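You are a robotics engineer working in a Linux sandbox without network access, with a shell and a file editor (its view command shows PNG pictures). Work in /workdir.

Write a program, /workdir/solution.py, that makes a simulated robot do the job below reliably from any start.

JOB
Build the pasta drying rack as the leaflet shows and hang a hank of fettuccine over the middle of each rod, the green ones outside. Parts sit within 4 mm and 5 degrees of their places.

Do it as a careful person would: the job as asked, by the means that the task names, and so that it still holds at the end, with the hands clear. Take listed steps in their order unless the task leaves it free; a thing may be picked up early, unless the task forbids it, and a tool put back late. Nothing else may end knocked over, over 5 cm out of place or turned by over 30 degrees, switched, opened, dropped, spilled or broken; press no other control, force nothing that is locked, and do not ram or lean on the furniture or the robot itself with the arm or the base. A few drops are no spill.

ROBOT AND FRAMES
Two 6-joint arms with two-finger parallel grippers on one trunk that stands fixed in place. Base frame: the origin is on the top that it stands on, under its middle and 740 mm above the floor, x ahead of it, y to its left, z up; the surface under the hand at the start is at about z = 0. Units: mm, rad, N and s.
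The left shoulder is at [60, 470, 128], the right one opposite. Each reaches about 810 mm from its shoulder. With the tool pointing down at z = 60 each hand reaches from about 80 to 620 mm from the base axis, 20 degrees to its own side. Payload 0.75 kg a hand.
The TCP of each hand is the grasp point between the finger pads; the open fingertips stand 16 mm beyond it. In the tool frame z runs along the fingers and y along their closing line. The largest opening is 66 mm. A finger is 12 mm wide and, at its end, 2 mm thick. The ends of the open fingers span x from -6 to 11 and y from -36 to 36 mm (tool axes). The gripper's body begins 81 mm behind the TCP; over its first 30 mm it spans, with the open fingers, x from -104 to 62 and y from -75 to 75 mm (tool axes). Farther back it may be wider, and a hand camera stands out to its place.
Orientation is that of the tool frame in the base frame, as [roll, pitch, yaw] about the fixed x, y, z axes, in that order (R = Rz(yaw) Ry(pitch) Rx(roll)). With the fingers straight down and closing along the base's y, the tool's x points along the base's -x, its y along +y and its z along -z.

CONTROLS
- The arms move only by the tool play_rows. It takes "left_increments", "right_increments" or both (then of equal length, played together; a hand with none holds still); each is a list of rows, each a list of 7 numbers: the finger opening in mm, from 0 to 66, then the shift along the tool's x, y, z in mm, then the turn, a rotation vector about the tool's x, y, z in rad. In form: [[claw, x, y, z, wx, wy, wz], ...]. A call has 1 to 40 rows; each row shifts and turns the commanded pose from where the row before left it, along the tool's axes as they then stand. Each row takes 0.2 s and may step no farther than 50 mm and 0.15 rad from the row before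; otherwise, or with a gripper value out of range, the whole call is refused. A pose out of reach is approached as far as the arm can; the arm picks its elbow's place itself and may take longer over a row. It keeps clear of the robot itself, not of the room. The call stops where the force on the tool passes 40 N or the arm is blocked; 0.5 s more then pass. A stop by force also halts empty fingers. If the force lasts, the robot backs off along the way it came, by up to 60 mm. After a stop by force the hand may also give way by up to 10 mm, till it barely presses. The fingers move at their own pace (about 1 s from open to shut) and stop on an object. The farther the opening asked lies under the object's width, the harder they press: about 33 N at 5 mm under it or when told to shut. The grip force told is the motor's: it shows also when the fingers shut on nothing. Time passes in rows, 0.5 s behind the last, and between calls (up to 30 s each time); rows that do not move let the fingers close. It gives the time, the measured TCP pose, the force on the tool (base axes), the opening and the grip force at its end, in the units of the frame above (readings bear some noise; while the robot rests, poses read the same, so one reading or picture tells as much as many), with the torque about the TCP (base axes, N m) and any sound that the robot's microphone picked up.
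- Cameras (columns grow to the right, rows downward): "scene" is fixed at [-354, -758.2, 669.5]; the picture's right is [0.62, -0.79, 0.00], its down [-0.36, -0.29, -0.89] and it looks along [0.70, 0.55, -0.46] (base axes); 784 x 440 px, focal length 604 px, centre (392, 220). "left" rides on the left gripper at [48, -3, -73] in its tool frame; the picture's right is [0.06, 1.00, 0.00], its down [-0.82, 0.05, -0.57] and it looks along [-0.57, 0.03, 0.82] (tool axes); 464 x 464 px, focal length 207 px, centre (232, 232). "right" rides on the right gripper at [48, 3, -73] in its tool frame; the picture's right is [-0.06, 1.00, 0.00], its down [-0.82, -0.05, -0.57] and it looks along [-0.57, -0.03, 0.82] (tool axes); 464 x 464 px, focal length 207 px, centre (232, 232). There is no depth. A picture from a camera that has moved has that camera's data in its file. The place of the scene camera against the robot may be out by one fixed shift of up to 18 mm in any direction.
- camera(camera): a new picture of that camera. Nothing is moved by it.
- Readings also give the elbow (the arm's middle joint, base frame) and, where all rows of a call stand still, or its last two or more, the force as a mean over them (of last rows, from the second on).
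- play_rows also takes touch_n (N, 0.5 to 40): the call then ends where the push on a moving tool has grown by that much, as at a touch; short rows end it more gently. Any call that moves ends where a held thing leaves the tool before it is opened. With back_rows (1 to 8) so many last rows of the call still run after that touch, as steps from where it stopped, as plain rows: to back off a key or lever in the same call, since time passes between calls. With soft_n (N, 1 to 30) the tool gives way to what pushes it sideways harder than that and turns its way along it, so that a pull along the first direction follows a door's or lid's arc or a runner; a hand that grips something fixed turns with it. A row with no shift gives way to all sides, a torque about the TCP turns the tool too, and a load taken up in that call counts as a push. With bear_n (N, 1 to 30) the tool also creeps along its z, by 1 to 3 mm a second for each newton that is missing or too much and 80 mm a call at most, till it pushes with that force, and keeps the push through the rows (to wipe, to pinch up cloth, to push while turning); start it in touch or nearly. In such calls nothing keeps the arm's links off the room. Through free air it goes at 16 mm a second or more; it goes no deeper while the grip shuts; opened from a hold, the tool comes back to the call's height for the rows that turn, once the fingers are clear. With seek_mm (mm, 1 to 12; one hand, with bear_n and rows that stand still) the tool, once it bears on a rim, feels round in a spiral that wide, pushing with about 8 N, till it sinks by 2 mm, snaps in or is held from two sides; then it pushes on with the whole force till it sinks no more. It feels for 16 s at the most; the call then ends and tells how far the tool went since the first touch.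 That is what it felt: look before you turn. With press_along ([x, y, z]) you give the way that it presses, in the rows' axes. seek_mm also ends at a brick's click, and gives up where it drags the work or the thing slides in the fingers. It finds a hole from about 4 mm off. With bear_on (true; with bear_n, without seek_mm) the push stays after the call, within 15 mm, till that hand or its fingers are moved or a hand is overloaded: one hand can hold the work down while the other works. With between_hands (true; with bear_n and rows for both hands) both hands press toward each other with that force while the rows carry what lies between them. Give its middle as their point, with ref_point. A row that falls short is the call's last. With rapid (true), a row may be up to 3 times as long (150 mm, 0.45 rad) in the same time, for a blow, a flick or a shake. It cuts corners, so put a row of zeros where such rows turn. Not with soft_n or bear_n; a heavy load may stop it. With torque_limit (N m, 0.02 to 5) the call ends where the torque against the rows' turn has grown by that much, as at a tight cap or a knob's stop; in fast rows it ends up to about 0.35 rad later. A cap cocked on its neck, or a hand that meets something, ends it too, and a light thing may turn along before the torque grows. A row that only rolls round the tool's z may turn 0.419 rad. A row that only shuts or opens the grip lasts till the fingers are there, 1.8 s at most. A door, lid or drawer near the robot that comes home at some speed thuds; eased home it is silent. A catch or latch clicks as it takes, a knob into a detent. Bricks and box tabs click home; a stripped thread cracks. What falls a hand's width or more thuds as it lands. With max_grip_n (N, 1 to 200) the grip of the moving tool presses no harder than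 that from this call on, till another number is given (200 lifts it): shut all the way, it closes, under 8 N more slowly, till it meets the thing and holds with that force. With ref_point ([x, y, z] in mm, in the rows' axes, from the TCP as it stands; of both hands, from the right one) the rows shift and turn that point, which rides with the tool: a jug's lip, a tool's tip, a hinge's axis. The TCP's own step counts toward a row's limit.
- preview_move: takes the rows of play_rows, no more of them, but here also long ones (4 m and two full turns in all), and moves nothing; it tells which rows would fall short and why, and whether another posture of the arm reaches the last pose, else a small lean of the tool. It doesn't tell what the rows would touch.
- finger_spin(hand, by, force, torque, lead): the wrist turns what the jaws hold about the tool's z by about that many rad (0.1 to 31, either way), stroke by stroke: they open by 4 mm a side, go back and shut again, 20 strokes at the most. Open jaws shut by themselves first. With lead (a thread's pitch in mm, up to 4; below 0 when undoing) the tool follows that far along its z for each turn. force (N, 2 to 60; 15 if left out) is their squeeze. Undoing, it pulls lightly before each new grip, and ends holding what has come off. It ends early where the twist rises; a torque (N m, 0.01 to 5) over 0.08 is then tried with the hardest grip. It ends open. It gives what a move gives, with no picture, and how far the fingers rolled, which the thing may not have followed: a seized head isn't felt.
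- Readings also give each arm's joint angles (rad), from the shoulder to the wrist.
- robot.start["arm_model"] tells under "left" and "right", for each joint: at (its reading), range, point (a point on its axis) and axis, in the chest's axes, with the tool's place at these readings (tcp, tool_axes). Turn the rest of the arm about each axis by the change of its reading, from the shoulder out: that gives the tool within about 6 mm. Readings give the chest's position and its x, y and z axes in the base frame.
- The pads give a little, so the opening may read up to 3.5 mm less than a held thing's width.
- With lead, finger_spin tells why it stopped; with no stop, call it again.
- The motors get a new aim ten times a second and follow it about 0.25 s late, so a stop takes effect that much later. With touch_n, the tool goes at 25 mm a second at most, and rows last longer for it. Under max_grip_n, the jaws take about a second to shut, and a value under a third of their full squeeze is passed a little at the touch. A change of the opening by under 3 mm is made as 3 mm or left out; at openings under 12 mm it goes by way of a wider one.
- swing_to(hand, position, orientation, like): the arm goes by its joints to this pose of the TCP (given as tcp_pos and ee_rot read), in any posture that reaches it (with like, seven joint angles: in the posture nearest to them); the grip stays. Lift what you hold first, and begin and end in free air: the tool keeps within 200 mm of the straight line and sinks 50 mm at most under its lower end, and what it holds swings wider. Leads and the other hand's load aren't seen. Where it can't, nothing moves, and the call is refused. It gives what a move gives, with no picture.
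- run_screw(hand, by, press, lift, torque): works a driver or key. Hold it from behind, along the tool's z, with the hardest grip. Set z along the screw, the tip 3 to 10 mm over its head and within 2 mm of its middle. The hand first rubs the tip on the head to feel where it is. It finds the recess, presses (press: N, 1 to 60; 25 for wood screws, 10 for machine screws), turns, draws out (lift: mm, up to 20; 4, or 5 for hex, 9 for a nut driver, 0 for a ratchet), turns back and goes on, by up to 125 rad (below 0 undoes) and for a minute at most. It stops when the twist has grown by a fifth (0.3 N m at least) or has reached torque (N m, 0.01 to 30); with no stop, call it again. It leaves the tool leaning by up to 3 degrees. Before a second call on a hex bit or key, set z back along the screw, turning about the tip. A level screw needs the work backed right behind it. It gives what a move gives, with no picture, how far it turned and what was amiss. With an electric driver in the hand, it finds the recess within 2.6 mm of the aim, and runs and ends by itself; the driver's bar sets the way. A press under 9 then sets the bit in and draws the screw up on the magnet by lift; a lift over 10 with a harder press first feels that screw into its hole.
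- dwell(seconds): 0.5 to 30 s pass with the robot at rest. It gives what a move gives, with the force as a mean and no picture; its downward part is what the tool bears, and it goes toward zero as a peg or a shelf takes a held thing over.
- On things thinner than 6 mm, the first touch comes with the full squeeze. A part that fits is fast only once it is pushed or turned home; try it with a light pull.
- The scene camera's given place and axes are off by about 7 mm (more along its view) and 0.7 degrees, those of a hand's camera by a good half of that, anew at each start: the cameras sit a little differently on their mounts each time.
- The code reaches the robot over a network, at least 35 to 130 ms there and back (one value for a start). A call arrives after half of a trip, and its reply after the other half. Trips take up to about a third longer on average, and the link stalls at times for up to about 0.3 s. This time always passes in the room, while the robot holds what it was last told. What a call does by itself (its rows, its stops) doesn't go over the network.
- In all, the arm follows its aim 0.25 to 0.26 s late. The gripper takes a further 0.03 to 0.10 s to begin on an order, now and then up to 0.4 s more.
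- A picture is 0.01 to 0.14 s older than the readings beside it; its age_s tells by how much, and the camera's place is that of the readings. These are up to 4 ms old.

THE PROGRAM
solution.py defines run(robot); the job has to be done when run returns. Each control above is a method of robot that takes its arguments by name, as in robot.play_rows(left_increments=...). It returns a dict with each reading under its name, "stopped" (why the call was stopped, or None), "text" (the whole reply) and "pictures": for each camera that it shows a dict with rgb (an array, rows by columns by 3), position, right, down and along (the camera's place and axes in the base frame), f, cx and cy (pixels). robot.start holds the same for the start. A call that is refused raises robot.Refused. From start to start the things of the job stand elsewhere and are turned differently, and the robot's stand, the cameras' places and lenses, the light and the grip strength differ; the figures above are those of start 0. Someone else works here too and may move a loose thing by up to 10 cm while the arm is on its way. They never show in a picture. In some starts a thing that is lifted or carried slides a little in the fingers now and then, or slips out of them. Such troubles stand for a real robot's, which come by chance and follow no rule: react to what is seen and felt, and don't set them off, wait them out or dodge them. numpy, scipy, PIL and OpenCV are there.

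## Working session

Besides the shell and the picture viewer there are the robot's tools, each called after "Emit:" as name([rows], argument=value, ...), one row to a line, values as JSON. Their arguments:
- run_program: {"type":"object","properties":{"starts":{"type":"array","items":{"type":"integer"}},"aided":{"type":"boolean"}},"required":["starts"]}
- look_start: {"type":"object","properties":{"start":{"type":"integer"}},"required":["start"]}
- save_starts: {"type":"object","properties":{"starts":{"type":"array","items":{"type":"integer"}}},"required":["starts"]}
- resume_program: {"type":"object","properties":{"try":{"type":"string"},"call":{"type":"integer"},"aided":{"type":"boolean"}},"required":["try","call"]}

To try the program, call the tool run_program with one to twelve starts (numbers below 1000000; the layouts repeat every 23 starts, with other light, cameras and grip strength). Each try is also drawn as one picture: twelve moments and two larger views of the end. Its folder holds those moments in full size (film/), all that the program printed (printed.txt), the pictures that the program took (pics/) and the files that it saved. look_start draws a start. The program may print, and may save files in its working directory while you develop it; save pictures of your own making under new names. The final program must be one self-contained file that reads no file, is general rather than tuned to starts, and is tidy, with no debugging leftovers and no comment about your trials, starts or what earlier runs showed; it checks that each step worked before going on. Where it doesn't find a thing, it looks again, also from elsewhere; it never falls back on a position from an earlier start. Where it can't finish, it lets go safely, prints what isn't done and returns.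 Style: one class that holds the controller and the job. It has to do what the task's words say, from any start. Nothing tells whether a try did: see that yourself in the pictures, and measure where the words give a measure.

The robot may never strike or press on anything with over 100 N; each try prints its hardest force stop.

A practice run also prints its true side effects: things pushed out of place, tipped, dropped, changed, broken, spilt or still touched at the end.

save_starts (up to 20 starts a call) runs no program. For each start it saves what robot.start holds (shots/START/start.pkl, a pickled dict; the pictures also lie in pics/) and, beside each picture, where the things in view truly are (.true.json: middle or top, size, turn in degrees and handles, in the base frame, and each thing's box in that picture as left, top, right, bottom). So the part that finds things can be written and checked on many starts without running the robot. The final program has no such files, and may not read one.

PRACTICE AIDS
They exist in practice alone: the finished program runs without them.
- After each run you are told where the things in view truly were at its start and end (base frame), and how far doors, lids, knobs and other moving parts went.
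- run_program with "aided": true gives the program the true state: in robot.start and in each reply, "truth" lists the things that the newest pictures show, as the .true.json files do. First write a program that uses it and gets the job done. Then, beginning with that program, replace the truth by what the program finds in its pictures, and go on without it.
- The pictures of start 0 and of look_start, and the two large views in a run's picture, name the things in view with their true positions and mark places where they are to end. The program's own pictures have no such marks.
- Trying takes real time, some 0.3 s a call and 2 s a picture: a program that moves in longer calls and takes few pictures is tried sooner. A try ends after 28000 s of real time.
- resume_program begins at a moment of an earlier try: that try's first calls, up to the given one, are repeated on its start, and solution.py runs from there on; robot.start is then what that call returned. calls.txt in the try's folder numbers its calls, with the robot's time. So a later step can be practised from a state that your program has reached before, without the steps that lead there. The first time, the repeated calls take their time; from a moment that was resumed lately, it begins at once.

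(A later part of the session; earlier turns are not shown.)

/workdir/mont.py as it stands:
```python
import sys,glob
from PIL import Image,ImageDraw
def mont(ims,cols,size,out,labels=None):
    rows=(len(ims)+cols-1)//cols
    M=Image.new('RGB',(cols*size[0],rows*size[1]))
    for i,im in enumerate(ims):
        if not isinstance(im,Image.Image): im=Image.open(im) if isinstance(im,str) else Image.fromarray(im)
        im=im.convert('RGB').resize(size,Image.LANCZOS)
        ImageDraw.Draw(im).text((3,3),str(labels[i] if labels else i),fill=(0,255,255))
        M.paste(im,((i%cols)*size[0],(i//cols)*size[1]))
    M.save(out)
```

```bash
cd /workdir && cat src/b_arm.py src/c_vision.py
```

```text
# ---------------------------------------------------------------- the arms

UPPER_ARM = np.array([59.55, 0, 300])
FOREARM, HAND = 300.0, 199.72
JOINT_AXES = (Z, Y, Y, Z, Y, Z)
JOINT_TURNS = (rot_z, rot_y, rot_y, rot_z, rot_y, rot_z)
JOINT_LOW = np.array([-1.29, -1.5, 0.45, -2.9, 0.3, -2.9])
JOINT_HIGH = np.array([1.29, 1.17, 2.85, 2.9, 2.0, 2.9])


def chain(shoulder, q):
    """The tool's pose, the joints' axes and places, and the links' orientations."""
    R, p = np.eye(3), shoulder
    axes, places, links = [], [], []
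    for turn, axis, angle, link in zip(JOINT_TURNS, JOINT_AXES, q, (0 * Z, UPPER_ARM, 0 * Z, FOREARM * Z, 0 * Z, HAND * Z)):
        axes.append(R @ axis)
        places.append(p)
        R = R @ turn(angle)
        p = p + R @ link
        links.append(R)
    return pose(R, p), np.array(axes), np.array(places), links


def forward(shoulder, q):
    return chain(shoulder, q)[0]


def joint_twists(shoulder, q):
    _, axes, places, _ = chain(shoulder, q)
    return np.vstack([np.cross(places, axes).T, axes.T])


def gravity_torques(shoulder, q):
    """Roughly the torque (N m) that the arm's own weight puts on each joint."""
    T, axes, places, _ = chain(shoulder, q)
    weights = ((2, 8.0, (places[1] + places[2]) / 2), (4, 9.0, (places[2] + places[4]) / 2),
               (6, 8.0, (places[4] + T[:3, 3]) / 2))
    return sum((np.arange(6) < joints) * -force * np.cross(axes, at - places)[:, 2]
               for joints, force, at in weights) / 1000


def solve(shoulder, T):
    """Joint angles (elbow up, wrist bent down) for a tool pose, or None if out of reach."""
    wrist = T[:3, 3] - HAND * T[:3, 2] - shoulder
    upper, lean = norm(UPPER_ARM), np.arctan2(UPPER_ARM[0], UPPER_ARM[2])
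    cosine = (wrist @ wrist - upper ** 2 - FOREARM ** 2) / (2 * upper * FOREARM)
    if abs(cosine) > 1:
        return None
    bend, waist = np.arccos(cosine), np.arctan2(wrist[1], wrist[0])
    lift = (np.arctan2(norm(wrist[:2]), wrist[2]) - lean
            - np.arctan2(FOREARM * np.sin(bend), upper + FOREARM * cosine))
    W = (rot_z(waist) @ rot_y(lift + bend + lean)).T @ T[:3, :3]
    q = np.array([waist, lift, bend + lean, np.arctan2(W[1, 2], W[0, 2]),
                  np.arccos(np.clip(W[2, 2], -1, 1)), np.arctan2(W[2, 1], -W[2, 0])])
    return q if (q > JOINT_LOW).all() and (q < JOINT_HIGH).all() else None


def strain(q):
    """Zero in an easy posture; grows near full stretch, a straight wrist and the joints' ends."""
    room = np.minimum(q - JOINT_LOW, JOINT_HIGH - q) / [0.1, 0.2, 0.45, 0.5, 0.55, 0.4]
    return np.square(np.maximum(1 - room, 0)).sum()


def beads(a, b, radius, end_radius=None):
    """Balls (x, y, z, radius) strung from a to b."""
    a, b = np.r_[a, radius], np.r_[b, end_radius or radius]
    return np.linspace(a, b, int(norm(b[:3] - a[:3]) / (0.55 * (a[3] + b[3]))) + 2)


def finger_balls():
    rows = []
    for z, x0, x1, gap, radius in ((14.7, -3.5, 5, 0, 1.3), (11, -4, 5, 0.4, 1.8), (6, -5, 5, 0.9, 2.7),
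                                   (0, -6, 5, 1.5, 3.8), (-8, -7.5, 6, 2.3, 5.4), (-18, -9, 7.5, 3.3, 7.4),
                                   (-31, -11, 11, 4.6, 10), (-47, -15, 17, 6, 12), (-66, -10, 11, 7, 12)):
        rows.append(beads((x0, gap + radius, z), (x1, gap + radius, z), radius))
    return np.vstack(rows)


FINGER_BALLS = finger_balls()
BODY_BALLS = np.vstack([beads((x, -63, -90), (x, 63, -90), 13) for x in (-5, 8)]
                       + [beads((25, 0, -86), (51, 0, -83), 8, 13)]
                       + [beads((-40, y, -122), (-86, y, -120), 21) for y in (-8, 8)]
                       + [beads((0, y, -125), (0, y, -200), 30) for y in (-8, 8)])
TRUNK_BALLS = beads((0, 0, 10), (-25, 0, 170), 62, 45)


def gripper_balls(opening):
    finger = FINGER_BALLS + [0, opening / 2, 0, 0]
    return np.vstack([finger, finger * [1, -1, 1, 1], BODY_BALLS])


def moved(T, balls):
    return np.c_[apply(T, balls[:, :3]), balls[:, 3]]


def link_balls(shoulder, q):
    _, _, places, links = chain(shoulder, q)
    knee = shoulder + links[1][:, 2] * UPPER_ARM[2]
    return np.vstack([beads(shoulder, knee, 38), beads(knee, places[2], 48), beads(places[2], places[4], 40)])


def foot_balls(shoulder):
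    plate = [[*(shoulder[:2] + at), 0, 25] for at in circle(85.0, sides=20)]
    return np.vstack([beads(shoulder * [1, 1, 0.2], shoulder, 68, 60), plate])


def part_balls(shape):
    """Small balls along the edges of a shape's boxes, for the clearance of a carried part."""
    corners = [np.meshgrid(*[np.linspace(lo + 1, hi - 1, int((hi - lo) / 11) + 2) for lo, hi in b.T]) for b in shape.boxes]
    points = np.vstack([np.stack(c, -1).reshape(-1, 3) for c in corners])
    points = points[np.unique(np.rint(points / 7), axis=0, return_index=True)[1]]
    return np.c_[points, np.ones(len(points))]


def gap_between(balls, others):
    d = np.square(balls[:, :3]).sum(1)[:, None] + np.square(others[:, :3]).sum(1) - 2 * balls[:, :3] @ others[:, :3].T
    return (np.sqrt(np.maximum(d, 0)) - balls[:, 3:] - others[:, 3]).min()


def gap_to_solids(balls, solids, far=60.0):
    """The least gap between the balls and the (boxes, pose) solids, up to `far`."""
    gap = far
    for boxes, T in solids:
        local = (balls[:, :3] - T[:3, 3]) @ T[:3, :3]
        outside = np.maximum(boxes[:, 0].min(0) - local, local - boxes[:, 1].max(0)).max(1) - balls[:, 3]
        near = outside < gap
        if near.any():
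            gap = min(gap, (distance(boxes, local[near]) - balls[near, 3]).min())
    return gap


# ---------------------------------------------------------------- grasps

def grasp(point, turn, lean, flip, width, spare, cost, depth=8.0, roll=0.0):
    """A grasp in the part's axes. The tool comes from above, turned about the part's z and
    leaning about its closing line; `point` lies `depth` beyond the TCP, between the fingertips."""
    R = rot_x(roll * DEG) @ rot_z(turn * DEG) @ rot_y((180 - lean) * DEG) @ rot_z(flip * np.pi)
    return Record(tool=pose(R, point) @ shift(-depth * Z), width=width, opening=min(width + spare, 66.0), cost=cost)


def list_grasps(kind):
    ways = [(lean, flip) for lean in (0, 15, 30, 45, 60, 75, 90) for flip in (0, 1)]
    found = []
    if kind == "post":
        for lean, flip in ways:
            for z in {0: (55,), 15: (55,), 30: (45, 30), 45: (30, 5), 60: (20, -15), 75: (10, -20), 90: (10, -20)}[lean]:
                found += [grasp(z * Z, turn, lean, flip, 22, 20, abs(lean - 30) / 60 + 0.3 * flip + z / 500, 7)
                          for turn in (0, 90, 180, 270)]
    elif kind == "bar":
        for lean, flip in ways[:10]:
            found += [grasp(3 * Z, turn, lean, flip, 24, 16, lean / 60 + 0.3 * flip) for turn in (90, 270)]
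            found += [grasp(10 * Z, turn, lean, flip, 44, 7, 0.8 + lean / 60 + 0.3 * flip, 10) for turn in (0, 180)]
    elif kind == "rod":
        for lean, flip in ways[:10]:
            found += [grasp(0 * Z, turn, lean, flip, 12, 16, (lean + abs(roll)) / 60 + 0.3 * flip, 6, roll)
                      for turn in (0, 180) for roll in (-30, -15, 0, 15, 30)]
    else:
        for lean, flip in ways:
            found += [grasp(40 * Z, turn, lean, flip, 18, 16, abs(lean - 15) / 90 + 0.3 * flip) for turn in (0, 180)]
            found += [grasp(50 * Z, turn, lean, flip, 50, 16, 1.2 + lean / 90 + 0.3 * flip) for turn in (90, 270)]
    return found


def twins(kind):
    """The turns that map a part onto itself."""
    turns = [rot_z(a * DEG) for a in ((0, 90, 180, 270) if kind == "post" else (0, 180))]
    if kind == "rod":
        turns = [R @ rot_x(a * DEG) for R in turns for a in range(-60, 61, 15)]
    return [pose(R) for R in turns]


GRASPS = {kind: list_grasps(kind) for kind in ("post", "bar", "rod", "yellow hank", "green hank")}
BACK_OFF, LIFT = 50.0, 40.0
FITS = {"post": Record(tips=np.array([-97 * Z]), depth=20.0, rise=40.0, grip=200),
        "bar": Record(tips=np.array([-13 * Z]), depth=28.0, rise=44.0, grip=200),
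        "rod": Record(tips=np.array([95 * X, -95 * X]), depth=12.0, rise=30.0, grip=200),
        "yellow hank": Record(tips=np.array([-55 * Z]), depth=108.0, rise=118.0, grip=5),
        "green hank": Record(tips=np.array([-55 * Z]), depth=108.0, rise=118.0, grip=5)}


# ---------------------------------------------------------------- pictures

FINGER_EDGES = np.array([[[-5.6, 0.6, 12], [-26.0, 6.3, -46]],
                         [[6.4, 2.4, 14], [14.1, 20.4, -26]],
                         [[5.0, 0.15, 16], [-2.0, 0.15, 16]]])
FINGER_HULLS = (np.array([[6.4, 0, 16], [-4.5, 0, 16], [6.4, 2.6, 16], [17, 28, -44], [26, 6, -44],
                          [-29, 6.8, -54], [-29, 29, -54], [26, 7, -60]]),
                np.array([[x, y, z] for x, z in ((25, -41), (30, -49), (22, -66), (-24, -58), (-20, -80))
                          for y in (8.5, 29)]))


def camera_pose(picture):
    axes = Rotation.from_matrix(np.array([picture["right"], picture["down"], picture["along"]]).T)
    return pose(axes.as_matrix(), picture["position"])


def project(view, points):
    return points[..., :2] / np.maximum(points[..., 2:], 5) * view.f + view.centre


def make_view(picture):
    """A picture with what the edge search needs: edge strength by direction, at two scales."""
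    image = cv2.GaussianBlur(picture["rgb"].astype(np.float32), (0, 0), 0.6)
    maps = []
    for blur, smear in ((0.9, 0.8), (1.2, 2.2)):
        level = np.log(cv2.GaussianBlur(image, (0, 0), blur) + 30)
        gx, gy = cv2.Sobel(level, -1, 1, 0, scale=1 / 8), cv2.Sobel(level, -1, 0, 1, scale=1 / 8)
        xx, xy, yy = (gx * gx).sum(2), (gx * gy).sum(2), (gy * gy).sum(2)
        layers = []
        for c, s in circle(1.0, 0, 180, 12)[:-1]:
            across = np.sqrt(np.maximum(c * c * xx + 2 * c * s * xy + s * s * yy, 0)).astype(np.float32)
            keen = (across ** 2 / (xx + yy + 1e-6)) ** 4
            layers.append(cv2.GaussianBlur(keen * across / (across + 0.025), (0, 0), smear))
        layers = np.array(layers)
        maps.append(layers - 0.5 * np.array([cv2.GaussianBlur(m, (0, 0), 4 * smear) for m in layers]))
    height, width = image.shape[:2]
    return Record(image=image, maps=maps, f=picture["f"], size=np.array([width, height]),
                  centre=np.array([picture["cx"], picture["cy"]]) - 0.5,
                  depth=np.full((height, width), np.inf, np.float32))


def lookup(view, layer, pixels, *index):
    u = np.clip(np.rint(pixels), 0, view.size - 1).astype(int)
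    return layer[(*index, u[..., 1], u[..., 0])]


def in_view(view, points):
    """Which points (camera axes) lie in the picture and are not behind the robot."""
    pixels = project(view, points)
    inside = (points[..., 2] > 25) & (pixels > 4).all(-1) & (pixels < view.size - 5).all(-1)
    return inside & (points[..., 2] < lookup(view, view.depth, pixels))


def edge_samples(view, shape, M, others=(), spacing=6.0):
    """Points on the visible edges of a shape at pose M in the camera, and their directions."""
    eye = inverse(M)[:3, 3]
    facing = (shape.normals * (eye - shape.ends[:, :1])).sum(-1) > 0
    ends = shape.ends[np.where(shape.smooth, facing[:, 0] != facing[:, 1], facing.any(1))]
    seen = apply(M, ends)
    z = np.maximum(seen[..., 2], 25)
    length = norm(np.diff(seen[..., :2] / z[..., None], axis=1)[:, 0], axis=1) * view.f
    count = np.where(length > 2.5, np.clip(length / spacing, 1, 60), 0).astype(int)
    edge = np.repeat(np.arange(len(ends)), count)
    t = (np.arange(len(edge)) - np.repeat(np.cumsum(count) - count, count) + 0.5) / count[edge]
    t = t * z[edge, 0] / (t * z[edge, 0] + (1 - t) * z[edge, 1])
    along = ends[edge, 1] - ends[edge, 0]
    points = ends[edge, 0] + along * t[:, None]
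    keep = in_view(view, apply(M, points))
    for boxes, pose_in_camera in list(others) + ([] if shape.convex else [(shape.boxes, M)]):
        back = inverse(pose_in_camera)
        keep[keep] = ~hidden(boxes, back[:3, 3], apply(back @ M, points[keep]))
    return points[keep], unit(along[keep]), edge[keep]


def pixel_frames(view, M, points, along):
    """Pixels of edge points, the edges' normals there, and how the pixels follow a twist."""
    seen = apply(M, points)
    pixels = project(view, seen)
    tangent = unit(project(view, apply(M, points + 0.3 * along)) - pixels)
    slope = np.concatenate([np.tile(np.eye(2), (len(seen), 1, 1)), -(seen[:, :2] / seen[:, 2:])[..., None]], 2)
    slope = slope * (view.f / seen[:, 2])[:, None, None] @ M[:3, :3]
    jacobian = np.concatenate([slope, np.cross(points[:, None], slope)], 2)
    return pixels, np.c_[-tangent[:, 1], tangent[:, 0]], jacobian


def direction_bins(normals):
    return np.rint(np.arctan2(normals[..., 1], normals[..., 0]) / np.pi * 12).astype(int) % 12


def edge_peaks(view, pixels, normals, reach=4):
    """Offsets along the normals at which the colour changes fastest, and how clearly (0 to 1)."""
    offsets = np.arange(-reach - 1, reach + 1.1, 0.5)
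    profile = 0
    for aside in range(-2, 3):
        at = (pixels + aside * normals[:, ::-1] * [1, -1])[:, None] + normals[:, None] * offsets[:, None]
        at = at.astype(np.float32)
        profile = profile + cv2.remap(view.image, at[..., 0], at[..., 1], cv2.INTER_LINEAR,
                                      borderMode=cv2.BORDER_REPLICATE) / 5
    slope = norm(profile[:, 2:] - profile[:, :-2], axis=2)
    before, top, after = slope[:, :-2], slope[:, 1:-1], slope[:, 2:]
    clear = np.clip((top - 2.5) / 7, 0, 1) * (top > before) * (top >= after)
    clear *= np.minimum(1, 4 * top / (top.max(1, keepdims=True) + 1e-6))
    fine = 0.25 * (before - after) / np.minimum(before - 2 * top + after, -1e-6)
    return offsets[2:-2] + np.clip(fine, -0.25, 0.25), clear


def rough_fit(view, shape, M, covariance, others):
    """The twist, among those that the covariance allows, that lays the most edges on edges."""
    values, vectors = np.linalg.eigh(covariance)
    root = vectors * np.sqrt(np.maximum(values, 0))
    points, along, edge = edge_samples(view, shape, M, others, 9.0)
    if len(points) < 6:
        return np.zeros(6)
    pixels, normals, jacobian = pixel_frames(view, M, points, along)
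    jacobian = jacobian @ root
    doubt = np.sqrt(np.square(np.einsum("ni,nij->nj", normals, jacobian)).sum(1).mean())
    if doubt < 0.8:
        return np.zeros(6)
    bins = direction_bins(normals)
    weight = np.bincount(edge)[edge] ** -0.3
    weight /= weight.sum()
    random = np.random.default_rng(0)
    tries = np.vstack([np.zeros(6), random.normal(size=(int(np.clip(500 * doubt, 500, 5000)), 6)) * 1.2])
    for stage in range(7):
        layer = view.maps[int(doubt * 0.6 ** stage > 2)]
        score = lookup(view, layer, pixels + np.einsum("nij,kj->kni", jacobian, tries), bins) @ weight
        best = tries[np.argsort(0.004 * np.square(tries).sum(1) - score)[:20]]
        tries = np.vstack([best, np.repeat(best, 25, 0) + random.normal(size=(500, 6)) * 0.45 * 0.65 ** stage])
    return root @ best[0]


def fit_edges(view, shape, M, covariance, others=()):
    """Fits a shape to a picture, starting from pose M (camera axes) with that covariance.

    Gives the twist found, the picture's evidence about it in information form, and the
    share of the shape's visible edges that the picture bears out.
    """
    twist = rough_fit(view, shape, M, covariance, others)
    for widths in ((2.0, 1.5), (1.2, 0.9), (0.8, 0.7, 0.7)):
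        now = M @ motion(twist)
        points, along, edge = edge_samples(view, shape, now, others)
        if len(points) < 6:
            return None
        pixels, normals, jacobian = pixel_frames(view, now, points, along)
        rows = np.einsum("ni,nij->nj", normals, jacobian)
        offsets, clear = edge_peaks(view, pixels, normals)
        offsets = offsets + (rows @ twist)[:, None]
        count = np.bincount(edge)[edge]
        for width in widths:
            likely = clear * np.exp(-0.5 * np.square((offsets - (rows @ twist)[:, None]) / width))
            total = likely.sum(1) + 1e-9
            weighted = rows.T * (total / (total + 0.25) / (0.1 + 0.03 * count))
            information, evidence = weighted @ rows, weighted @ ((likely * offsets).sum(1) / total)
            twist = covariance @ np.linalg.solve(np.eye(6) + information @ covariance, evidence)
    agree = np.minimum(1, 1.5 * likely.max(1))
    return Record(twist=twist, information=information, evidence=evidence, count=len(points),
                  quality=np.average(agree, weights=count ** -0.3), points=points, agree=agree)
```

```bash
cd /workdir && cat src/d_core.py
```

```text
# ---------------------------------------------------------------- the job

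class Trouble(Exception):
    """A step did not go as it should."""


class RackBuilder:
    """Holds the estimate of the scene, drives the arms and does the job."""

    OFFSET_SD = np.array([1.2, 1.2, 1.2, 2.5, 3.0, 4.0]) * DEG
    SAG_SD = np.array([0, 0.002, 0.003, 0.01, 0.02, 0])
    SLACK_SD = np.array([0.002, 0.002, 0.002, 0.004, 0.003, 0.004])
    MOUNT_SD = np.array([3, 3, 5, 0.005, 0.005, 0.005])
    LAG = np.array([0, -0.004, -0.003, 0, 0, 0])
    FRICTION = np.array([0.002, 0.012, 0.003, 0.002, 0.003, 0.002])
    REVERSAL = np.array([0.0005, 0.003, 0.002, 0.003, 0.003, 0.003])

    def __init__(self, robot):
        self.robot = robot
        self.parts = []
        self.covariance = np.zeros((0, 0))
        self.hands = [self.make_hand(name, robot.start) for name in ("left", "right")]
        self.read(robot.start)
        for hand in self.hands:
            hand.command = hand.reading.copy()

    def make_hand(self, name, start):
        joints = start["arm_model"][name]
        mount = inverse(self.reported_pose(name, start)) @ camera_pose(start["pictures"][name])
        sign = np.sign(joints["axis"][0][2])
        return Record(
            name=name, shoulder=np.add(start["chest position"], joints["point"][1]),
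            signs=np.array([sign, 1, 1, sign, 1, sign]), reading=None, command=None, width=66.0, claw=66.0,
            mount=mount, told_mount=mount,
            errors=np.zeros((3, 6)), load=None, way=np.zeros(6),
            slot=self.add_states(np.diag(np.r_[self.OFFSET_SD, self.SAG_SD, self.SLACK_SD, self.MOUNT_SD] ** 2)))

    def other(self, hand):
        return self.hands[hand is self.hands[0]]

    # ------------------------------------------------------------ the estimate

    def add_states(self, covariance):
        n = len(self.covariance)
        self.covariance = np.pad(self.covariance, (0, len(covariance)))
        self.covariance[n:, n:] = covariance
        return np.arange(n, len(self.covariance))

    def add_part(self, kind, T, covariance):
        part = Record(kind=kind, shape=MODELS[kind], pose=T, holder=None, seat=None, quality=None, failures=0,
                      slot=self.add_states(covariance))
        self.parts.append(part)
        return part

    def reset(self, part, T, covariance, holder=None):
        """Starts a part's estimate anew at pose T, fixed to the room or to a hand."""
        if part.holder:
            part.holder.load = None
        part.holder = holder
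        part.pose = inverse(self.tool(holder)) @ T if holder else T
        if holder:
            holder.load = part
        self.covariance[part.slot] = 0
        self.covariance[:, part.slot] = 0
        self.loosen(part, covariance)

    def loosen(self, part, covariance):
        self.covariance[np.ix_(part.slot, part.slot)] += covariance

    @staticmethod
    def reported_pose(name, reply):
        return pose(Rotation.from_euler("xyz", reply[name + "_ee_rot"]).as_matrix(), reply[name + "_tcp_pos"])

    def read(self, reply):
        for hand in self.hands:
            hand.width = reply[hand.name + "_gripper_width"]
            self.take_reading(hand, np.delete(reply[hand.name + "_joint angles"], 2) * hand.signs,
                              self.reported_pose(hand.name, reply))

    def take_reading(self, hand, q, reported):
        """Finds, near q, the joint angles of the tool's reported pose. The further a joint went,
        the less is known of its slack."""
        for _ in range(2):
            T = forward(hand.shoulder, q)
            q = q + np.linalg.solve(adjoint(inverse(T)) @ joint_twists(hand.shoulder, q), twist_between(T, reported))
        if hand.reading is not None:
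            keep = 0.99 * np.exp(-np.abs(q - hand.reading) / 0.15 - norm(q - hand.reading) / 0.5)
            slack = hand.slot[12:18]
            hand.errors[2] *= keep
            self.covariance[slack] *= keep[:, None]
            self.covariance[:, slack] *= keep
            self.covariance[slack, slack] += (1 - keep ** 2) * self.SLACK_SD ** 2
        hand.reading = q

    def joint_error(self, hand, q):
        return hand.errors[0] + hand.errors[1] * gravity_torques(hand.shoulder, q) + hand.errors[2]

    def joints(self, hand):
        return hand.reading + self.joint_error(hand, hand.reading)

    def tool(self, hand):
        return forward(hand.shoulder, self.joints(hand))

    def where(self, part):
        return self.tool(part.holder) @ part.pose if part.holder else part.pose

    def tool_jacobian(self, hand):
        twists = joint_twists(hand.shoulder, self.joints(hand))
        J = np.zeros((6, len(self.covariance)))
        J[:, hand.slot[:18]] = np.hstack([twists, twists * gravity_torques(hand.shoulder, hand.reading), twists])
        return J

    def camera_jacobian(self, hand):
        J = self.tool_jacobian(hand)
        J[:, hand.slot[18:]] = adjoint(self.tool(hand) @ hand.mount)
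        return J

    def part_jacobian(self, part):
        J = self.tool_jacobian(part.holder) if part.holder else np.zeros((6, len(self.covariance)))
        J[:, part.slot] = adjoint(self.where(part))
        return J

    def update(self, A, fit, floor):
        """Kalman update by an edge fit; A maps the states to the fitted twist."""
        damping = np.linalg.inv(np.eye(6) + fit.information @ floor)
        information, evidence = damping @ fit.information, damping @ fit.evidence
        PA = self.covariance @ A.T
        gain = PA @ np.linalg.inv(np.eye(6) + information @ A @ PA)
        step = gain @ evidence
        self.covariance -= gain @ information @ PA.T
        self.covariance = (self.covariance + self.covariance.T) / 2
        for hand in self.hands:
            hand.errors += step[hand.slot[:18]].reshape(3, 6)
            hand.mount = hand.mount @ motion(step[hand.slot[18:]])
        for part in self.parts:
            part.pose = part.pose @ motion(step[part.slot])

    # ------------------------------------------------------------ looking

    def mask_robot(self, view, hand, camera, opening):
        """Marks in the view's depth image what the hand's own fingers and the other arm hide."""
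        balls = moved(inverse(camera), self.arm_balls(self.other(hand)))
        cells = np.stack(np.meshgrid(*[np.arange(1.5, n, 4) for n in view.size]), -1)
        rays = unit(np.dstack([(cells - view.centre) / view.f, np.ones(cells.shape[:2])])).astype(np.float32)
        along = rays @ balls[:, :3].T.astype(np.float32)
        inside = np.square(balls[:, 3] + 1) + np.square(along) - np.square(balls[:, :3]).sum(1)
        reach = np.where((inside > 0) & (along > 0), along - np.sqrt(np.abs(inside)), np.inf).min(-1)
        depth = cv2.erode((reach * rays[..., 2]).astype(np.float32), np.ones((2, 2)))
        view.depth = cv2.resize(depth, tuple(view.size.tolist()), interpolation=cv2.INTER_NEAREST)
        for hull in FINGER_HULLS:
            for side in (1, -1):
                points = apply(inverse(hand.mount), (hull + Y * opening / 2) * [1, side, 1])
                outline = cv2.convexHull(np.rint(project(view, points)).astype(np.int32))
                cv2.fillConvexPoly(view.depth, outline, 0)
                cv2.polylines(view.depth, [outline], True, 0, 5)
        rail = project(view, apply(inverse(hand.mount), np.array([17.0, 0, -75])))
        view.depth[max(int(rail[1]) - 12, 380):] = 0

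    def fit_fingers(self, view, hand):
        """Finds where the camera sits on the hand from the outline of the empty fingers."""
        ends = FINGER_EDGES + Y * hand.width / 2
        shape = model([box((0, 1), (0, 1), (0, 1))], [(e, [Z, -Z], False) for e in np.vstack([ends, ends * [1, -1, 1]])])
        M = inverse(hand.mount)
        A = np.zeros((6, len(self.covariance)))
        A[:, hand.slot[18:]] = -adjoint(hand.mount)
        fit = fit_edges(view, shape, M, A @ self.covariance @ A.T)
        if fit and fit.quality > 0.5:
            self.update(A, fit, np.diag([0.3, 0.1, 0.3, 0.003, 0.003, 0.003]) ** 2)

    def occluders(self, part, camera):
        back = inverse(camera)
        T = self.where(part)
        solids = []
        for thing in self.parts:
            if thing is not part:
                U = self.where(thing)
                sight, at = T[:3, 3] - camera[:3, 3], U[:3, 3] - camera[:3, 3]
                aside = at - sight * np.clip(at @ sight / (sight @ sight), 0, 1)
                if norm(aside) < thing.shape.radius + part.shape.radius:
                    solids.append((thing.shape.boxes, back @ U))
        return solids

    def measure(self, view, hand, part, least=0.55):
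        """Fits one part to a view and, if the fit is good, updates the estimate by it."""
        camera, T = self.tool(hand) @ hand.mount, self.where(part)
        A = adjoint(inverse(T)) @ (self.part_jacobian(part) - self.camera_jacobian(hand))
        fit = fit_edges(view, part.shape, inverse(camera) @ T, A @ self.covariance @ A.T, self.occluders(part, camera))
        view.fits.append((part, fit))
        if fit is None or fit.count < 12:
            return None
        if fit.quality >= least:
            floor = (1.5, 0.012) if "tray" in part.kind else (0.5, 0.006) if "hank" in part.kind else (0.08, 0.001)
            self.update(A, fit, np.diag(np.repeat(floor, 3)) ** 2)
        part.quality = fit.quality
        return fit.quality

    def look(self, hand, calibrate=False):
        """Takes a picture with a hand's camera and fits all known parts to it, sure ones first."""
        picture = self.robot.camera(camera=hand.name)["pictures"][hand.name]
        self.take_reading(hand, hand.reading, camera_pose(picture) @ inverse(hand.told_mount))
        view = make_view(picture)
        view.fits = []
        if calibrate:
            self.fit_fingers(view, hand)
        camera = self.tool(hand) @ hand.mount
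        self.mask_robot(view, hand, camera, hand.width)
        for part in self.parts:
            part.quality = None
        near = [part for part in self.parts if norm(self.where(part)[:3, 3] - camera[:3, 3]) < 520]
        for part in sorted(near, key=lambda p: (np.trace(self.covariance[np.ix_(p.slot[:3], p.slot[:3])]) > 4,
                                                p.kind != "base", -p.shape.radius)):
            self.measure(view, hand, part)
        view.camera = self.tool(hand) @ hand.mount
        return view

    # ------------------------------------------------------------ clearance

    def arm_balls(self, hand):
        q = self.joints(hand)
        return np.vstack([link_balls(hand.shoulder, q), foot_balls(hand.shoulder),
                          moved(forward(hand.shoulder, q), gripper_balls(hand.width))])

    def solids(self, but=()):
        return [(part.shape.boxes, self.where(part)) for part in self.parts if all(part is not b for b in but)]

    def clearance_test(self, hand, opening, solids, carried=None, alone=False):
        """A function that gives the arm's least gap to the room in a posture."""
        own = gripper_balls(opening)
        if carried is not None:
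            own = np.vstack([own, carried])
        robot = np.vstack([TRUNK_BALLS, foot_balls(self.other(hand).shoulder) if alone else self.arm_balls(self.other(hand))])
        foot = foot_balls(hand.shoulder)

        def gap(q):
            tool = moved(forward(hand.shoulder, q), own)
            balls = np.vstack([tool, link_balls(hand.shoulder, q)])
            return min(gap_to_solids(balls, solids), (balls[:, 2] - balls[:, 3]).min(),
                       gap_between(balls, robot) - 12, gap_between(tool, foot))
        return gap

    def clearance_now(self, hand):
        load = hand.load
        return self.clearance_test(hand, max(hand.claw, hand.width), self.solids(but=[load]),
                                   moved(load.pose, part_balls(load.shape)) if load else None)

    def route(self, hand, goal):
        """A collision-free way in joint space from where the arm is to the goal, or None."""
        start, gap = self.joints(hand), self.clearance_now(hand)
        reach = np.array([550, 550, 400, 200, 220, 120])
        ends = [(q, min(gap(q), 22) - 2) for q in (start, goal)]
        known = {}

        def free(a, b):
            key = a.tobytes() + b.tobytes()
            if key not in known:
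                path = np.linspace(a, b, int(norm((b - a) * reach) / 18) + 2)
                order = np.argsort(np.arange(len(path)) * 0.618 % 1)
                known[key] = all(gap(q) > min([20] + [g + 0.12 * norm((q - end) * reach) for end, g in ends])
                                 for q in path[order])
            return known[key]

        def raised(q, by):
            straight_up = solve(hand.shoulder, shift(400 * by * Z) @ forward(hand.shoulder, q))
            return [q] if not by else [up for up in (straight_up, q - by * np.eye(6)[1]) if up is not None]

        lifts = (0, 0.1, 0.2, 0.35, 0.5, 0.7)
        for a, b in sorted(((a, b) for a in lifts for b in lifts), key=sum):
            for first in raised(start, a):
                for last in raised(goal, b):
                    if free(start, first) and free(last, goal) and free(first, last):
                        return [first, last, goal]
        random = np.random.default_rng(0)
        for _ in range(300):
            first, last = (np.clip(q + random.normal(size=6) * 0.3 - 0.3 * np.eye(6)[1], JOINT_LOW, JOINT_HIGH)
                           for q in (start, goal))
            if free(start, first) and free(last, goal) and free(first, last):
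                return [first, last, goal]
        return None

    # ------------------------------------------------------------ moving

    def play(self, hand, commands, **options):
        """Sends joint commands, one a row, as the tool's steps between them."""
        for i in range(0, len(commands), 40):
            poses = [forward(hand.shoulder, q) for q in [hand.command, *commands[i:i + 40]]]
            rows = [[float(hand.claw), *twist_between(A, B).tolist()] for A, B in zip(poses, poses[1:])]
            reply = self.robot.play_rows(**{hand.name + "_increments": rows}, **options)
            hand.command = np.array(commands[i:i + 40][-1])
            self.read(reply)
            if reply["stopped"]:
                hand.command, hand.way = hand.reading.copy(), np.zeros(6)
                raise Trouble(f"the {hand.name} arm was stopped: {reply['stopped']}")

    def follow(self, hand, path, pace):
        """Moves through true joint angles at `pace` mm a row. The command leads each joint by
        its friction, and on short ways also by what else held the arm back at the start."""
        aims = [hand.reading] + [q - self.joint_error(hand, q) for q in path]
        rest = hand.command - hand.reading - self.LAG - self.FRICTION * hand.way
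        corners = [hand.command]
        for before, aim in zip(aims, aims[1:]):
            hand.way = np.clip(hand.way + (aim - before) / self.REVERSAL, -1, 1)
            rest = rest * np.exp(-norm(aim - before) / 0.5)
            corners.append(aim + self.LAG + self.FRICTION * hand.way + rest)
        fine = np.vstack([np.linspace(a, b, int(np.abs(b - a).max() / 0.03) + 2) for a, b in zip(corners, corners[1:])])
        poses = [forward(hand.shoulder, q) for q in fine]
        steps = [twist_between(A, B) for A, B in zip(poses, poses[1:])]
        length = np.r_[0, np.cumsum([max(norm(s[:3]), 300 * norm(s[3:]), 200 * np.abs(dq).max(), 1e-9)
                                     for s, dq in zip(steps, np.diff(fine, axis=0))])]
        rows = int(length[-1] / pace) + 1
        strides = np.r_[0.35, 0.7, np.ones(rows - 1), 0.6, 0.3] if rows > 2 else np.ones(rows)
        marks = np.cumsum(strides) / strides.sum() * length[-1]
        self.play(hand, np.array([np.interp(marks, length, column) for column in fine.T]).T)

    def travel(self, hand, goal):
        path = self.route(hand, goal)
        if path is None:
            raise Trouble(f"no clear way for the {hand.name} arm")
        self.follow(hand, path, 28 if hand.load else 38)

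    def glide(self, hand, T, pace=12.0):
        """Moves the tool in a straight line to pose T."""
        start = self.tool(hand)
        twist = twist_between(start, T)
        count = int(norm(twist[:3]) / 15) + 1
        path = [solve(hand.shoulder, start @ motion(twist * (i + 1) / count)) for i in range(count)]
        if path[-1] is None:
            raise Trouble(f"the {hand.name} arm cannot reach its aim")
        self.follow(hand, [q for q in path if q is not None], pace)

    def settle(self, hand, T, tolerance, point=0 * Z, tries=5):
        """Glides to T and corrects until `point` (tool axes) is within the tolerance."""
        for _ in range(tries):
            miss = apply(self.tool(hand), point) - apply(T, point)
            if norm(miss * [1, 1, 0.5]) < tolerance and norm(twist_between(self.tool(hand), T)[3:]) < DEG:
                return True
            self.glide(hand, T)
        return False

    def set_fingers(self, hand, opening, **options):
        hand.claw = opening
        self.play(hand, [hand.command], **options)

    def press(self, hand, force, **options):
        """Lets the robot bear down with that force, and tells how far the tool sank."""
        before = self.tool(hand)
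        reply = self.robot.play_rows(**{hand.name + "_increments": [[hand.claw, 0, 0, 0, 0, 0, 0]] * 5}, bear_n=force,
                                     press_along=(-before[2, :3]).tolist(), **options)
        self.read(reply)
        hand.command, hand.way = hand.reading.copy(), np.zeros(6)
        return before[2, 3] - self.tool(hand)[2, 3]
```

```bash
cd /workdir && cat src/e_plan.py src/f_job.py
```

```text
    # ------------------------------------------------------------ planning

    def seat_pose(self, seat):
        """Where the part of a seat belongs, given where the parts under it are."""
        under = [self.where(support.part) for support in seat.supports]
        if seat.kind == "post":
            return under[0] @ shift((seat.at, 0, 89))
        if seat.kind == "bar":
            return under[0] @ shift(82 * Z)
        if seat.kind == "rod":
            a, b = (apply(T, np.array([0, seat.at, 6.7])) for T in under)
            return level_pose((a + b) / 2, b - a)
        return level_pose(under[0][:3, 3], under[0][:3, 0]) @ shift(-47 * Z)

    @staticmethod
    def approach(hand, T, rise):
        """Postures with the tool at T, backed off from it and raised from it, or None."""
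        postures = []
        for U in (T, T @ shift(-BACK_OFF * Z), shift(rise * Z) @ T):
            postures.append(solve(hand.shoulder, U))
            if postures[-1] is None or np.abs(postures[-1] - postures[0]).max() > 0.9:
                return None
        return postures

    def crowding(self, hand, grip, shape, T, postures, solids):
        """A cost for how near a grasp of a shape at pose T comes to other things."""
        there, back, up = postures
        for step in (0, 0.4):
            balls = moved(grip.tool @ shift(-step * BACK_OFF * Z), gripper_balls(grip.opening))
            if gap_to_solids(balls, [(shape.boxes, np.eye(4))]) < 1:
                return np.inf
        opened = self.clearance_test(hand, grip.opening, solids, alone=True)
        shut = self.clearance_test(hand, grip.width, solids, alone=True)
        gap = opened(there)
        if gap > 1:
            gap = min(gap, opened(0.6 * there + 0.4 * back), opened(back) - 3, shut((there + up) / 2), shut(up) - 3)
        return 4 * max(1 - gap / 12, 0) ** 2 if gap > 1 else np.inf

    def plan(self, parts, goal, rise, others=(), hands=None):
        """The cheapest way to carry one of the parts to the goal pose, or None."""
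        kind, options, known = parts[0].kind, [], {}
        for hand in hands or self.hands:
            for grip in GRASPS[kind]:
                ends = [[(part, self.where(part), LIFT) for part in parts],
                        [(twin, goal @ twin, rise) for twin in twins(kind)]]
                for side in (0, 1):
                    ends[side] = [Record(what=what, pose=T, postures=postures, cost=2 * max(map(strain, postures)))
                                  for what, T, height in ends[side]
                                  if (postures := self.approach(hand, T @ grip.tool, height))]
                    if not ends[0]:
                        ends[1] = []
                options += [Record(hand=hand, grip=grip, pick=pick, place=place, part=pick.what, twin=place.what,
                                   cost=grip.cost + pick.cost + place.cost + pick.what.failures
                                   + 0.5 * (1 - (place.pose[:3, :3] @ pick.pose[2, :3])[2]) * (kind == "rod"))
                            for pick in ends[0] for place in ends[1]]
        best = None
        for option in sorted(options, key=lambda option: option.cost):
            if best and option.cost >= best.cost:
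                break
            for end, solids in ((option.pick, self.solids(but=[option.part])),
                                (option.place, self.solids(but=[option.part]) + list(others))):
                if np.isfinite(option.cost):
                    if id(end) not in known:
                        known[id(end)] = self.crowding(option.hand, option.grip, option.part.shape, end.pose,
                                                       end.postures, solids)
                    option.cost += known[id(end)]
            if option.cost < (best.cost if best else np.inf):
                best = option
        return best

    def viewpoint(self, hand, targets, busy, solids, beside=None, ranges=(90, 130, 190, 270), leans=(30, 45, 60, 75)):
        """A posture from which the hand's camera sees the target points, clear of the `busy`
        balls, and if it can at right angles to the direction `beside`."""
        middle, options = np.mean(targets, axis=0), []
        for azimuth in np.arange(0, 360, 20) * DEG:
            aligned = abs(unit(beside[:2]) @ [np.cos(azimuth), np.sin(azimuth)]) if beside is not None else 0
            for lean in leans:
                for roll in range(4):
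                    R = rot_z(azimuth) @ rot_y((180 - lean) * DEG) @ rot_z(roll * np.pi / 2)
                    for reach in ranges:
                        T = pose(R, middle) @ shift((-0.1 * reach, 0, -reach))
                        q = solve(hand.shoulder, T)
                        if q is not None:
                            cost = strain(q) + reach / 90 + abs(lean - 55) / 60 + 0.6 * aligned ** 2
                            options.append((cost + 0.15 * norm(q - hand.reading), q, T))
        gap = self.clearance_test(hand, 66, solids, alone=True)
        for _, q, T in sorted(options, key=lambda option: option[0])[:400]:
            eye = (T @ hand.mount)[:3, 3]
            sight = np.vstack([beads(eye, target + 0.15 * (eye - target), 3) for target in targets])
            balls = np.vstack([link_balls(hand.shoulder, q), moved(T, gripper_balls(66))])
            if (gap_between(balls, busy) > 30 and gap_between(sight, busy) > 3 and gap(q) > 25
                    and gap_to_solids(sight, solids) > 0):
                return q
        return None

    # ------------------------------------------------------------ the two arms

    @staticmethod
    def swept_balls(hand, postures, opening=66.0):
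        return np.vstack([np.vstack([link_balls(hand.shoulder, q), moved(forward(hand.shoulder, q), gripper_balls(opening))])
                          for q in postures])

    def park(self, hand):
        side = -np.sign(hand.shoulder[1])
        self.travel(hand, np.array([0.25 * side, -0.55, 1.75, 0, 1.5, 0]))

    def make_way(self, hand, postures):
        """Parks the other arm if it stands near any of this arm's coming postures."""
        if gap_between(self.swept_balls(hand, postures), self.arm_balls(self.other(hand))) < 25:
            self.park(self.other(hand))

    def go(self, hand, q):
        """Travels to a posture, with the other arm parked first if it bars the way."""
        self.make_way(hand, [q])
        if self.route(hand, q) is None:
            self.park(self.other(hand))
        self.travel(hand, q)

    def watch(self, hand, targets, busy, beside=None):
        """Brings a hand's camera to where it sees the targets; tells whether there is such a place."""
        q = self.viewpoint(hand, targets, busy, self.solids(), beside)
        if q is None or self.route(hand, q) is None:
            return False
        hand.claw = 66.0
        self.travel(hand, q)
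        return True

    # ------------------------------------------------------------ picking up

    def pick(self, plan):
        hand, part, grip = plan.hand, plan.part, plan.grip
        self.make_way(hand, plan.pick.postures)
        hand.claw = grip.opening
        self.go(hand, plan.pick.postures[1])
        self.look(hand)
        self.glide(hand, part.pose @ grip.tool @ shift(-25 * Z))
        self.look(hand)
        self.settle(hand, part.pose @ grip.tool, 1.2)
        self.look(hand)
        self.set_fingers(hand, 0.0, max_grip_n=FITS[part.kind].grip)
        T = part.pose @ inverse(plan.twin)
        self.reset(part, T, spread(T, 1.5, 1.0, 2, 2), hand)
        self.glide(hand, shift(LIFT * Z) @ self.tool(hand), 10)
        self.look(hand)

    # ------------------------------------------------------------ putting in place

    def aim(self, seat, part, height):
        """The tool's pose that holds the part at that height over its seat."""
        return shift(height * Z) @ self.seat_pose(seat) @ inverse(part.pose)

    def offset(self, seat, part):
        """How far the part's tips are from their places, in the base's axes."""
        tips = FITS[part.kind].tips
        return apply(self.where(part), tips) - apply(self.seat_pose(seat), tips)

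    def look_both(self, hand, watched):
        self.look(hand)
        if watched:
            self.look(self.other(hand))

    def place(self, plan, seat):
        hand, part, fit = plan.hand, plan.part, FITS[seat.kind]
        self.make_way(hand, plan.place.postures)
        self.go(hand, solve(hand.shoulder, self.aim(seat, part, fit.rise)))
        self.look(hand)
        mouth = apply(self.seat_pose(seat), fit.tips) + fit.depth * Z
        watched = self.watch(self.other(hand), np.vstack([mouth + 4 * Z, mouth + 30 * Z]),
                             self.swept_balls(hand, plan.place.postures, plan.grip.opening),
                             (self.tool(hand) @ hand.mount)[:3, 3] - mouth[0])
        if watched:
            self.look(self.other(hand))
        self.glide(hand, self.aim(seat, part, fit.depth + 8))
        self.look_both(hand, watched)
        for height in (5, 3, 2):
            self.glide(hand, self.aim(seat, part, fit.depth + height))
        self.look_both(hand, watched)
        return watched

    def let_go(self, plan, seat, watched):
        hand, part = plan.hand, plan.part
        self.set_fingers(hand, plan.grip.opening)
        T = self.seat_pose(seat)
        self.reset(part, T, spread(T, 2, 2, 1.5, 2))
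        self.glide(hand, self.tool(hand) @ shift(-BACK_OFF * Z))
        self.look_both(hand, watched)
        part.seat, seat.part = seat, part
```

```bash
cd /workdir && cat dev.py exp_job.py plan0.py shape.py
```

```text
"development harness: logging, truth, overlays"
import sys,pickle,time,copy,os
sys.path.insert(0,'/workdir')
from rack import *
import rack
np.set_printoptions(precision=2,suppress=True,linewidth=200)
KIND={'drying rack base':'base','rack post':'post','notched arm':'bar','drying rod':'rod','egg fettuccine hank':'yellow hank','spinach fettuccine hank':'green hank','pasta tray':'pasta tray','rod tray':'rod tray'}
class Tap:
    def __init__(s,robot): s.r=robot;s.start=robot.start;s.n=0;s.log=[];s.last=robot.start;s.Refused=robot.Refused;s.t=0
    def __getattr__(s,name):
        f=getattr(s.r,name)
        def call(**k):
            r=f(**k);s.n+=1;s.last=r;s.t=r.get('time',s.t)
            s.log.append((s.n,name,k,{a:b for a,b in r.items() if a not in('pictures',)}))
            if r.get('stopped') or 'sound' in r['text'] or 'thud' in r['text']: print('  !!',s.n,name,r.get('stopped'),[l for l in r['text'].split('\n') if 'sound' in l or 'thud' in l])
            return r
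        return call
def overlay(b,view,hand,rgb,z=2):
    im=cv2.resize((255*(rgb/255.)**.8).astype(np.uint8),None,fx=z,fy=z,interpolation=cv2.INTER_CUBIC)
    for part,fit in view.fits:
        if fit is None: continue
        M=inverse(view.camera)@b.where(part);U=(project(view,apply(M,fit.points))+.5)*z-.5
        for u,a in zip(U,fit.agree): cv2.circle(im,(int(round(u[0]*16)),int(round(u[1]*16))),14,(0,255,255) if a>.5 else (255,0,0),-1,cv2.LINE_AA,4)
        cv2.putText(im,'%.2f'%fit.quality,tuple(U.mean(0).astype(int).tolist()),0,.5,(255,255,255),1)
    return im
def snapshot(b):
    memo={id(m):k for k,m in MODELS.items()};memo[id(b.robot)]=0
    return copy.deepcopy({k:v for k,v in vars(b).items() if k not in('robot','snaps','verbose')},memo)
def restore(b,s):
    vars(b).update(copy.deepcopy(s))
    for p in b.parts: p.shape=MODELS[p.kind]
class Dev(RackBuilder):
    verbose=1
    def __init__(s,robot): s.snaps={};s.nv=0;super().__init__(Tap(robot))
    def look(s,hand,*a,**k):
        snap=snapshot(s);t=time.time();v=super().look(hand,*a,**k);n=s.robot.n;s.snaps[n]=(hand.name,snap,snapshot(s))
        os.makedirs('ov',exist_ok=True);cv2.imwrite(f'ov/{n:03d}.jpg',overlay(s,v,hand,s.robot.last['pictures'][hand.name]['rgb'])[...,::-1],[1,88])
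        if s.verbose: print(f'  look {n} {hand.name[0]}',' '.join(f"{p.kind[:2]}{'*' if p.holder else ''}{int(f.quality*100)}/{f.count}" for p,f in v.fits if f and f.count>=12))
        return v
    def follow(s,hand,path,pace):
        q0=hand.reading.copy();w0=hand.way.copy();c0=hand.command.copy();super().follow(hand,path,pace)
        T=forward(hand.shoulder,path[-1]);U=s.tool(hand);Rz=rot_z(hand.reading[0]).T
        s.robot.log[-1][3]['move']=dict(hand=hand.name,q0=q0,w0=w0,c0=c0,q1=hand.reading.copy(),w1=hand.way.copy(),c1=hand.command.copy(),aim=path[-1]-s.joint_error(hand,path[-1]),load=hand.load and hand.load.kind)
        if s.verbose>1: print(f'  move {s.robot.n} {hand.name[0]} by',(Rz@(T[:3,3]-forward(hand.shoulder,q0+s.joint_error(hand,q0))[:3,3])).round(),'miss',(Rz@(U[:3,3]-T[:3,3])).round(1),(Rz@T[:3,:3]@twist_between(T,U)[3:]*1000).round())
    def truth(s,kinds,r=None):
        return [(t['name'][:8],t['centre'],t['yaw'],t['tilt']) for t in (r or s.robot.last).get('truth',[]) if KIND.get(t['name']) in kinds]
    def from_truth(s):
        for t in s.robot.start['truth']:
            if t['name'] in KIND and t['tilt']<10:
                T=pose(rot_z(t['yaw']*DEG),t['centre']);s.add_part(KIND[t['name']],T,spread(T,.6,.3,.1 if t['name'].endswith(('base','tray')) else .5,.5))
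    def save(s): pickle.dump((s.robot.log,s.snaps),open('dev.pkl','wb'))
    @classmethod
    def resume(c,robot,run,call):
        s=c.__new__(c);s.robot=Tap(robot);s.robot.n=call;s.snaps={};s.nv=0
        log,snaps=pickle.load(open(f'/workdir/runs/{run}/dev.pkl','rb'));restore(s,snaps[call][2]);s.snaps={k:v for k,v in snaps.items() if k<=call};s.robot.log=[l for l in log if l[0]<=call]
        return s
def guarded(b,job):
    import traceback
    try: job(b)
    except Exception: traceback.print_exc(file=sys.stdout)
    b.save()
def down(az,lean,p): return pose(rot_z(az*DEG)@rot_y((180-lean)*DEG),p)
def extra(r): return ' | '.join(l for l in r['text'].split('\n') if not l.startswith(('time','left_','right_','chest','left j','right j')))
def pics(run):
    "call number -> picture dict"
    import glob,json
    from PIL import Image
    log,snaps=pickle.load(open(f'/workdir/runs/{run}/dev.pkl','rb'))
    fs=[f for f in sorted(glob.glob(f'/workdir/runs/{run}/pics/*.png')) if '/000_' not in f]
    ns=[n for n,name,k,r in log if name=='camera'][-len(fs):]
    class P(dict):
        def __missing__(s,n):
            f=fs[ns.index(n)];return dict(json.load(open(f[:-3]+'json')),rgb=np.array(Image.open(f).convert('RGB')))
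    return P(),log,snaps
import sys;sys.path.insert(0,'/workdir')
from dev import *
from plan0 import describe
def run(robot): guarded(Dev(robot),job)
def job(b):
    np.set_printoptions(precision=1);b.verbose=2
    b.from_truth();L,R=b.hands
    b.look(R,True);b.look(L,True)
    for h,T in ((L,down(-20,0,[290,150,250])),(R,down(20,0,[300,-250,250])),(R,down(70,10,[290,-180,200])),(L,down(-70,10,[290,200,230]))):
        b.travel(h,solve(h.shoulder,T));b.look(h,True)
    base=next(p for p in b.parts if p.kind=='base')
    ground=Record(part=base)
    S=lambda kind,at,*sup:Record(kind=kind,at=at,supports=sup,part=None)
    posts=[S('post',x,ground) for x in (-95,95)];bars=[S('bar',0,p) for p in posts];rods=[S('rod',y,*bars) for y in NOTCH_Y]
    b.seats=posts+bars+rods+[S('yellow hank',0,r) for r in rods[1:3]]+[S('green hank',0,r) for r in rods[::3]]
    for seat in b.seats[:3]:
        plan=b.plan([p for p in b.parts if p.kind==seat.kind and not p.seat],b.seat_pose(seat),FITS[seat.kind].rise);print('PLAN',describe(plan));b.current=plan,seat
        H=plan.hand;part=plan.part
        b.pick(plan);print('width',H.width,'inhand',twist_between(inverse(plan.twin@plan.grip.tool),part.pose)*[1,1,1,57,57,57])
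        w=b.place(plan,seat);print('offset',b.offset(seat,part),w,b.truth([seat.kind]))
        if seat.kind=='post': print('sank',b.press(H,12,seek_mm=4),extra(b.robot.last))
        else:
            for h in (24,18,8,-2):
                b.glide(H,b.aim(seat,part,h),4);print(h,b.offset(seat,part),b.robot.last[H.name+'_ft_force']);b.look(b.other(H));print(b.truth(['post','bar']))
        b.let_go(plan,seat,w);print('END',twist_between(b.seat_pose(seat),part.pose)*[1,1,1,57,57,57],b.truth([seat.kind]))
import sys,pickle,time,json
from dev import *
class Fake:
    class Refused(Exception): pass
    def __init__(s,n): s.start=pickle.load(open(f'shots/{n}/start.pkl','rb'))
def world(n):
    b=RackBuilder(Fake(n));T={}
    for c in ['scene','left','right']:
        for t in json.load(open(f'shots/{n}/pics/000_{c}.true.json'))['things']: T[(t['name'],tuple(t['centre']))]=t
    for k,t in sorted(T.items()):
        if t['name'] in KIND:
            U=pose(rot_z(t['yaw']*DEG)@rot_x(t['tilt']*DEG*(-1 if np.sin(t['yaw']*DEG)<0 else 1)),t['centre']);b.add_part(KIND[t['name']],U,spread(U,1,1,1,1))
    return b
def describe(o):
    if o is None: return 'NONE'
    T=o.place.pose@o.grip.tool;U=o.pick.pose@o.grip.tool
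    return f"{o.hand.name[0]} {o.cost:.1f} w{o.grip.width} l{np.degrees(np.arccos(-U[2,2])):.0f}/{np.degrees(np.arccos(-T[2,2])):.0f}{'f' if T[2,0]>.01 else ''}"
if __name__=='__main__':
  for n in map(int,sys.argv[1:]):
    b=world(n);base=next(p for p in b.parts if p.kind=='base');t=time.time()
    ground=Record(part=base)
    S=lambda kind,at,*sup:Record(kind=kind,at=at,supports=sup,part=None)
    posts=[S('post',x,ground) for x in (-95,95)];bars=[S('bar',0,p) for p in posts];rods=[S('rod',y,*bars) for y in NOTCH_Y]
    steps=[posts,bars,rods,[S('yellow hank',0,r) for r in rods[1:3]],[S('green hank',0,r) for r in rods[::3]]]
    out=[]
    for step in steps:
        while any(s.part is None for s in step):
            todo=[s for s in step if s.part is None];kind=todo[0].kind;rise={'post':40,'bar':40,'rod':30}.get(kind,115)
            free=[p for p in b.parts if p.kind==kind and p.seat is None]
            if not free: out.append('missing');break
            plans=[b.plan(free,b.seat_pose(s),rise) for s in todo]
            tight=[b.plan(free,b.seat_pose(s),rise,[(MODELS[kind].boxes,b.seat_pose(o)) for o in todo if o is not s]) for s in todo] if len(todo)>1 else plans
            i=np.argmax([(c.cost if c else 99)-(p.cost if p else 50) for p,c in zip(plans,tight)]);s,o=todo[i],plans[i]
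            out.append(describe(o));s.part=o.part if o else free[0];s.part.seat=s;s.part.pose=b.seat_pose(s)
    print(n,base.pose[:2,3],'%.0f'%np.degrees(np.arctan2(*base.pose[1::-1,0])),' | '.join(out),'%.0fs'%(time.time()-t),flush=True)
"refits the numbers of a part model to close pictures"
from dev import *
import inspect
from mont import mont
def cases(run,calls,kind,maxd=200):
    P,log,snaps=pics(run);out=[]
    for n in calls or sorted(snaps):
        b=RackBuilder.__new__(RackBuilder);restore(b,snaps[n][2]);h=b.hands[snaps[n][0]=='right'];cam=b.tool(h)@h.mount
        near=[p for p in b.parts if kind in p.kind and norm(b.where(p)[:3,3]-cam[:3,3])<maxd and (p.quality or 0)>.4]
        if not near: continue
        v=make_view(P[n]);b.mask_robot(v,h,cam,h.width)
        for p in near: out.append(Record(n=n,v=v,M=inverse(cam)@b.where(p),others=b.occluders(p,cam),rgb=P[n]['rgb']))
    return out
def score(C,shape,keep=False,sd=.7):
    t=0
    for c in C:
        f=fit_edges(c.v,shape,c.M,np.diag([sd]*3+[.012*sd]*3)**2,c.others)
        if f is None: continue
        M=c.M@motion(f.twist);pts,al,e=edge_samples(c.v,shape,M,c.others,4.);px,nr,_=pixel_frames(c.v,M,pts,al);off,cl=edge_peaks(c.v,px,nr)
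        t+=np.average((cl*np.exp(-.5*(off/.7)**2)).max(1),weights=np.bincount(e)[e]**-.3);c.q=f.quality;c.f=f
        if keep: c.M=M
    return t/len(C)
def refit(C,maker,steps,rounds=3,**start):
    p={k:v.default for k,v in inspect.signature(maker).parameters.items()};p.update(start)
    score(C,maker(**p),True,2);best=score(C,maker(**p),True);print(len(C),best)
    for r in range(rounds):
        for k,st in steps.items():
            for d in (st/2**r,-st/2**r):
                while True:
                    s=score(C,maker(**{**p,k:p[k]+d}))
                    if s<=best: break
                    best=s;p[k]+=d
        best=score(C,maker(**p),True);print('%.3f'%best,{k:round(v,2) for k,v in p.items()},flush=True)
    return maker(**p)
def show(C,shape,cols=3,size=(520,520)):
    ims=[]
    for c in C:
        score([c],shape,True);z=3;im=cv2.resize((255*(c.rgb/255.)**.7).astype(np.uint8),None,fx=z,fy=z,interpolation=cv2.INTER_CUBIC)
        U=(project(c.v,apply(c.M,c.f.points))+.5)*z-.5
        for u,a in zip(U,c.f.agree): cv2.circle(im,(int(u[0]*16),int(u[1]*16)),24,(0,255,255) if a>.5 else (255,0,0),-1,cv2.LINE_AA,4)
        m=(U.min(0)+U.max(0))/2;r=np.ptp(U,axis=0).max()/2+20;from PIL import Image
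        ims.append(Image.fromarray(im).crop((*(m-r),*(m+r))))
    mont(ims,cols,size,'v/m.png',['%d %.2f'%(c.n,c.q) for c in C])
```

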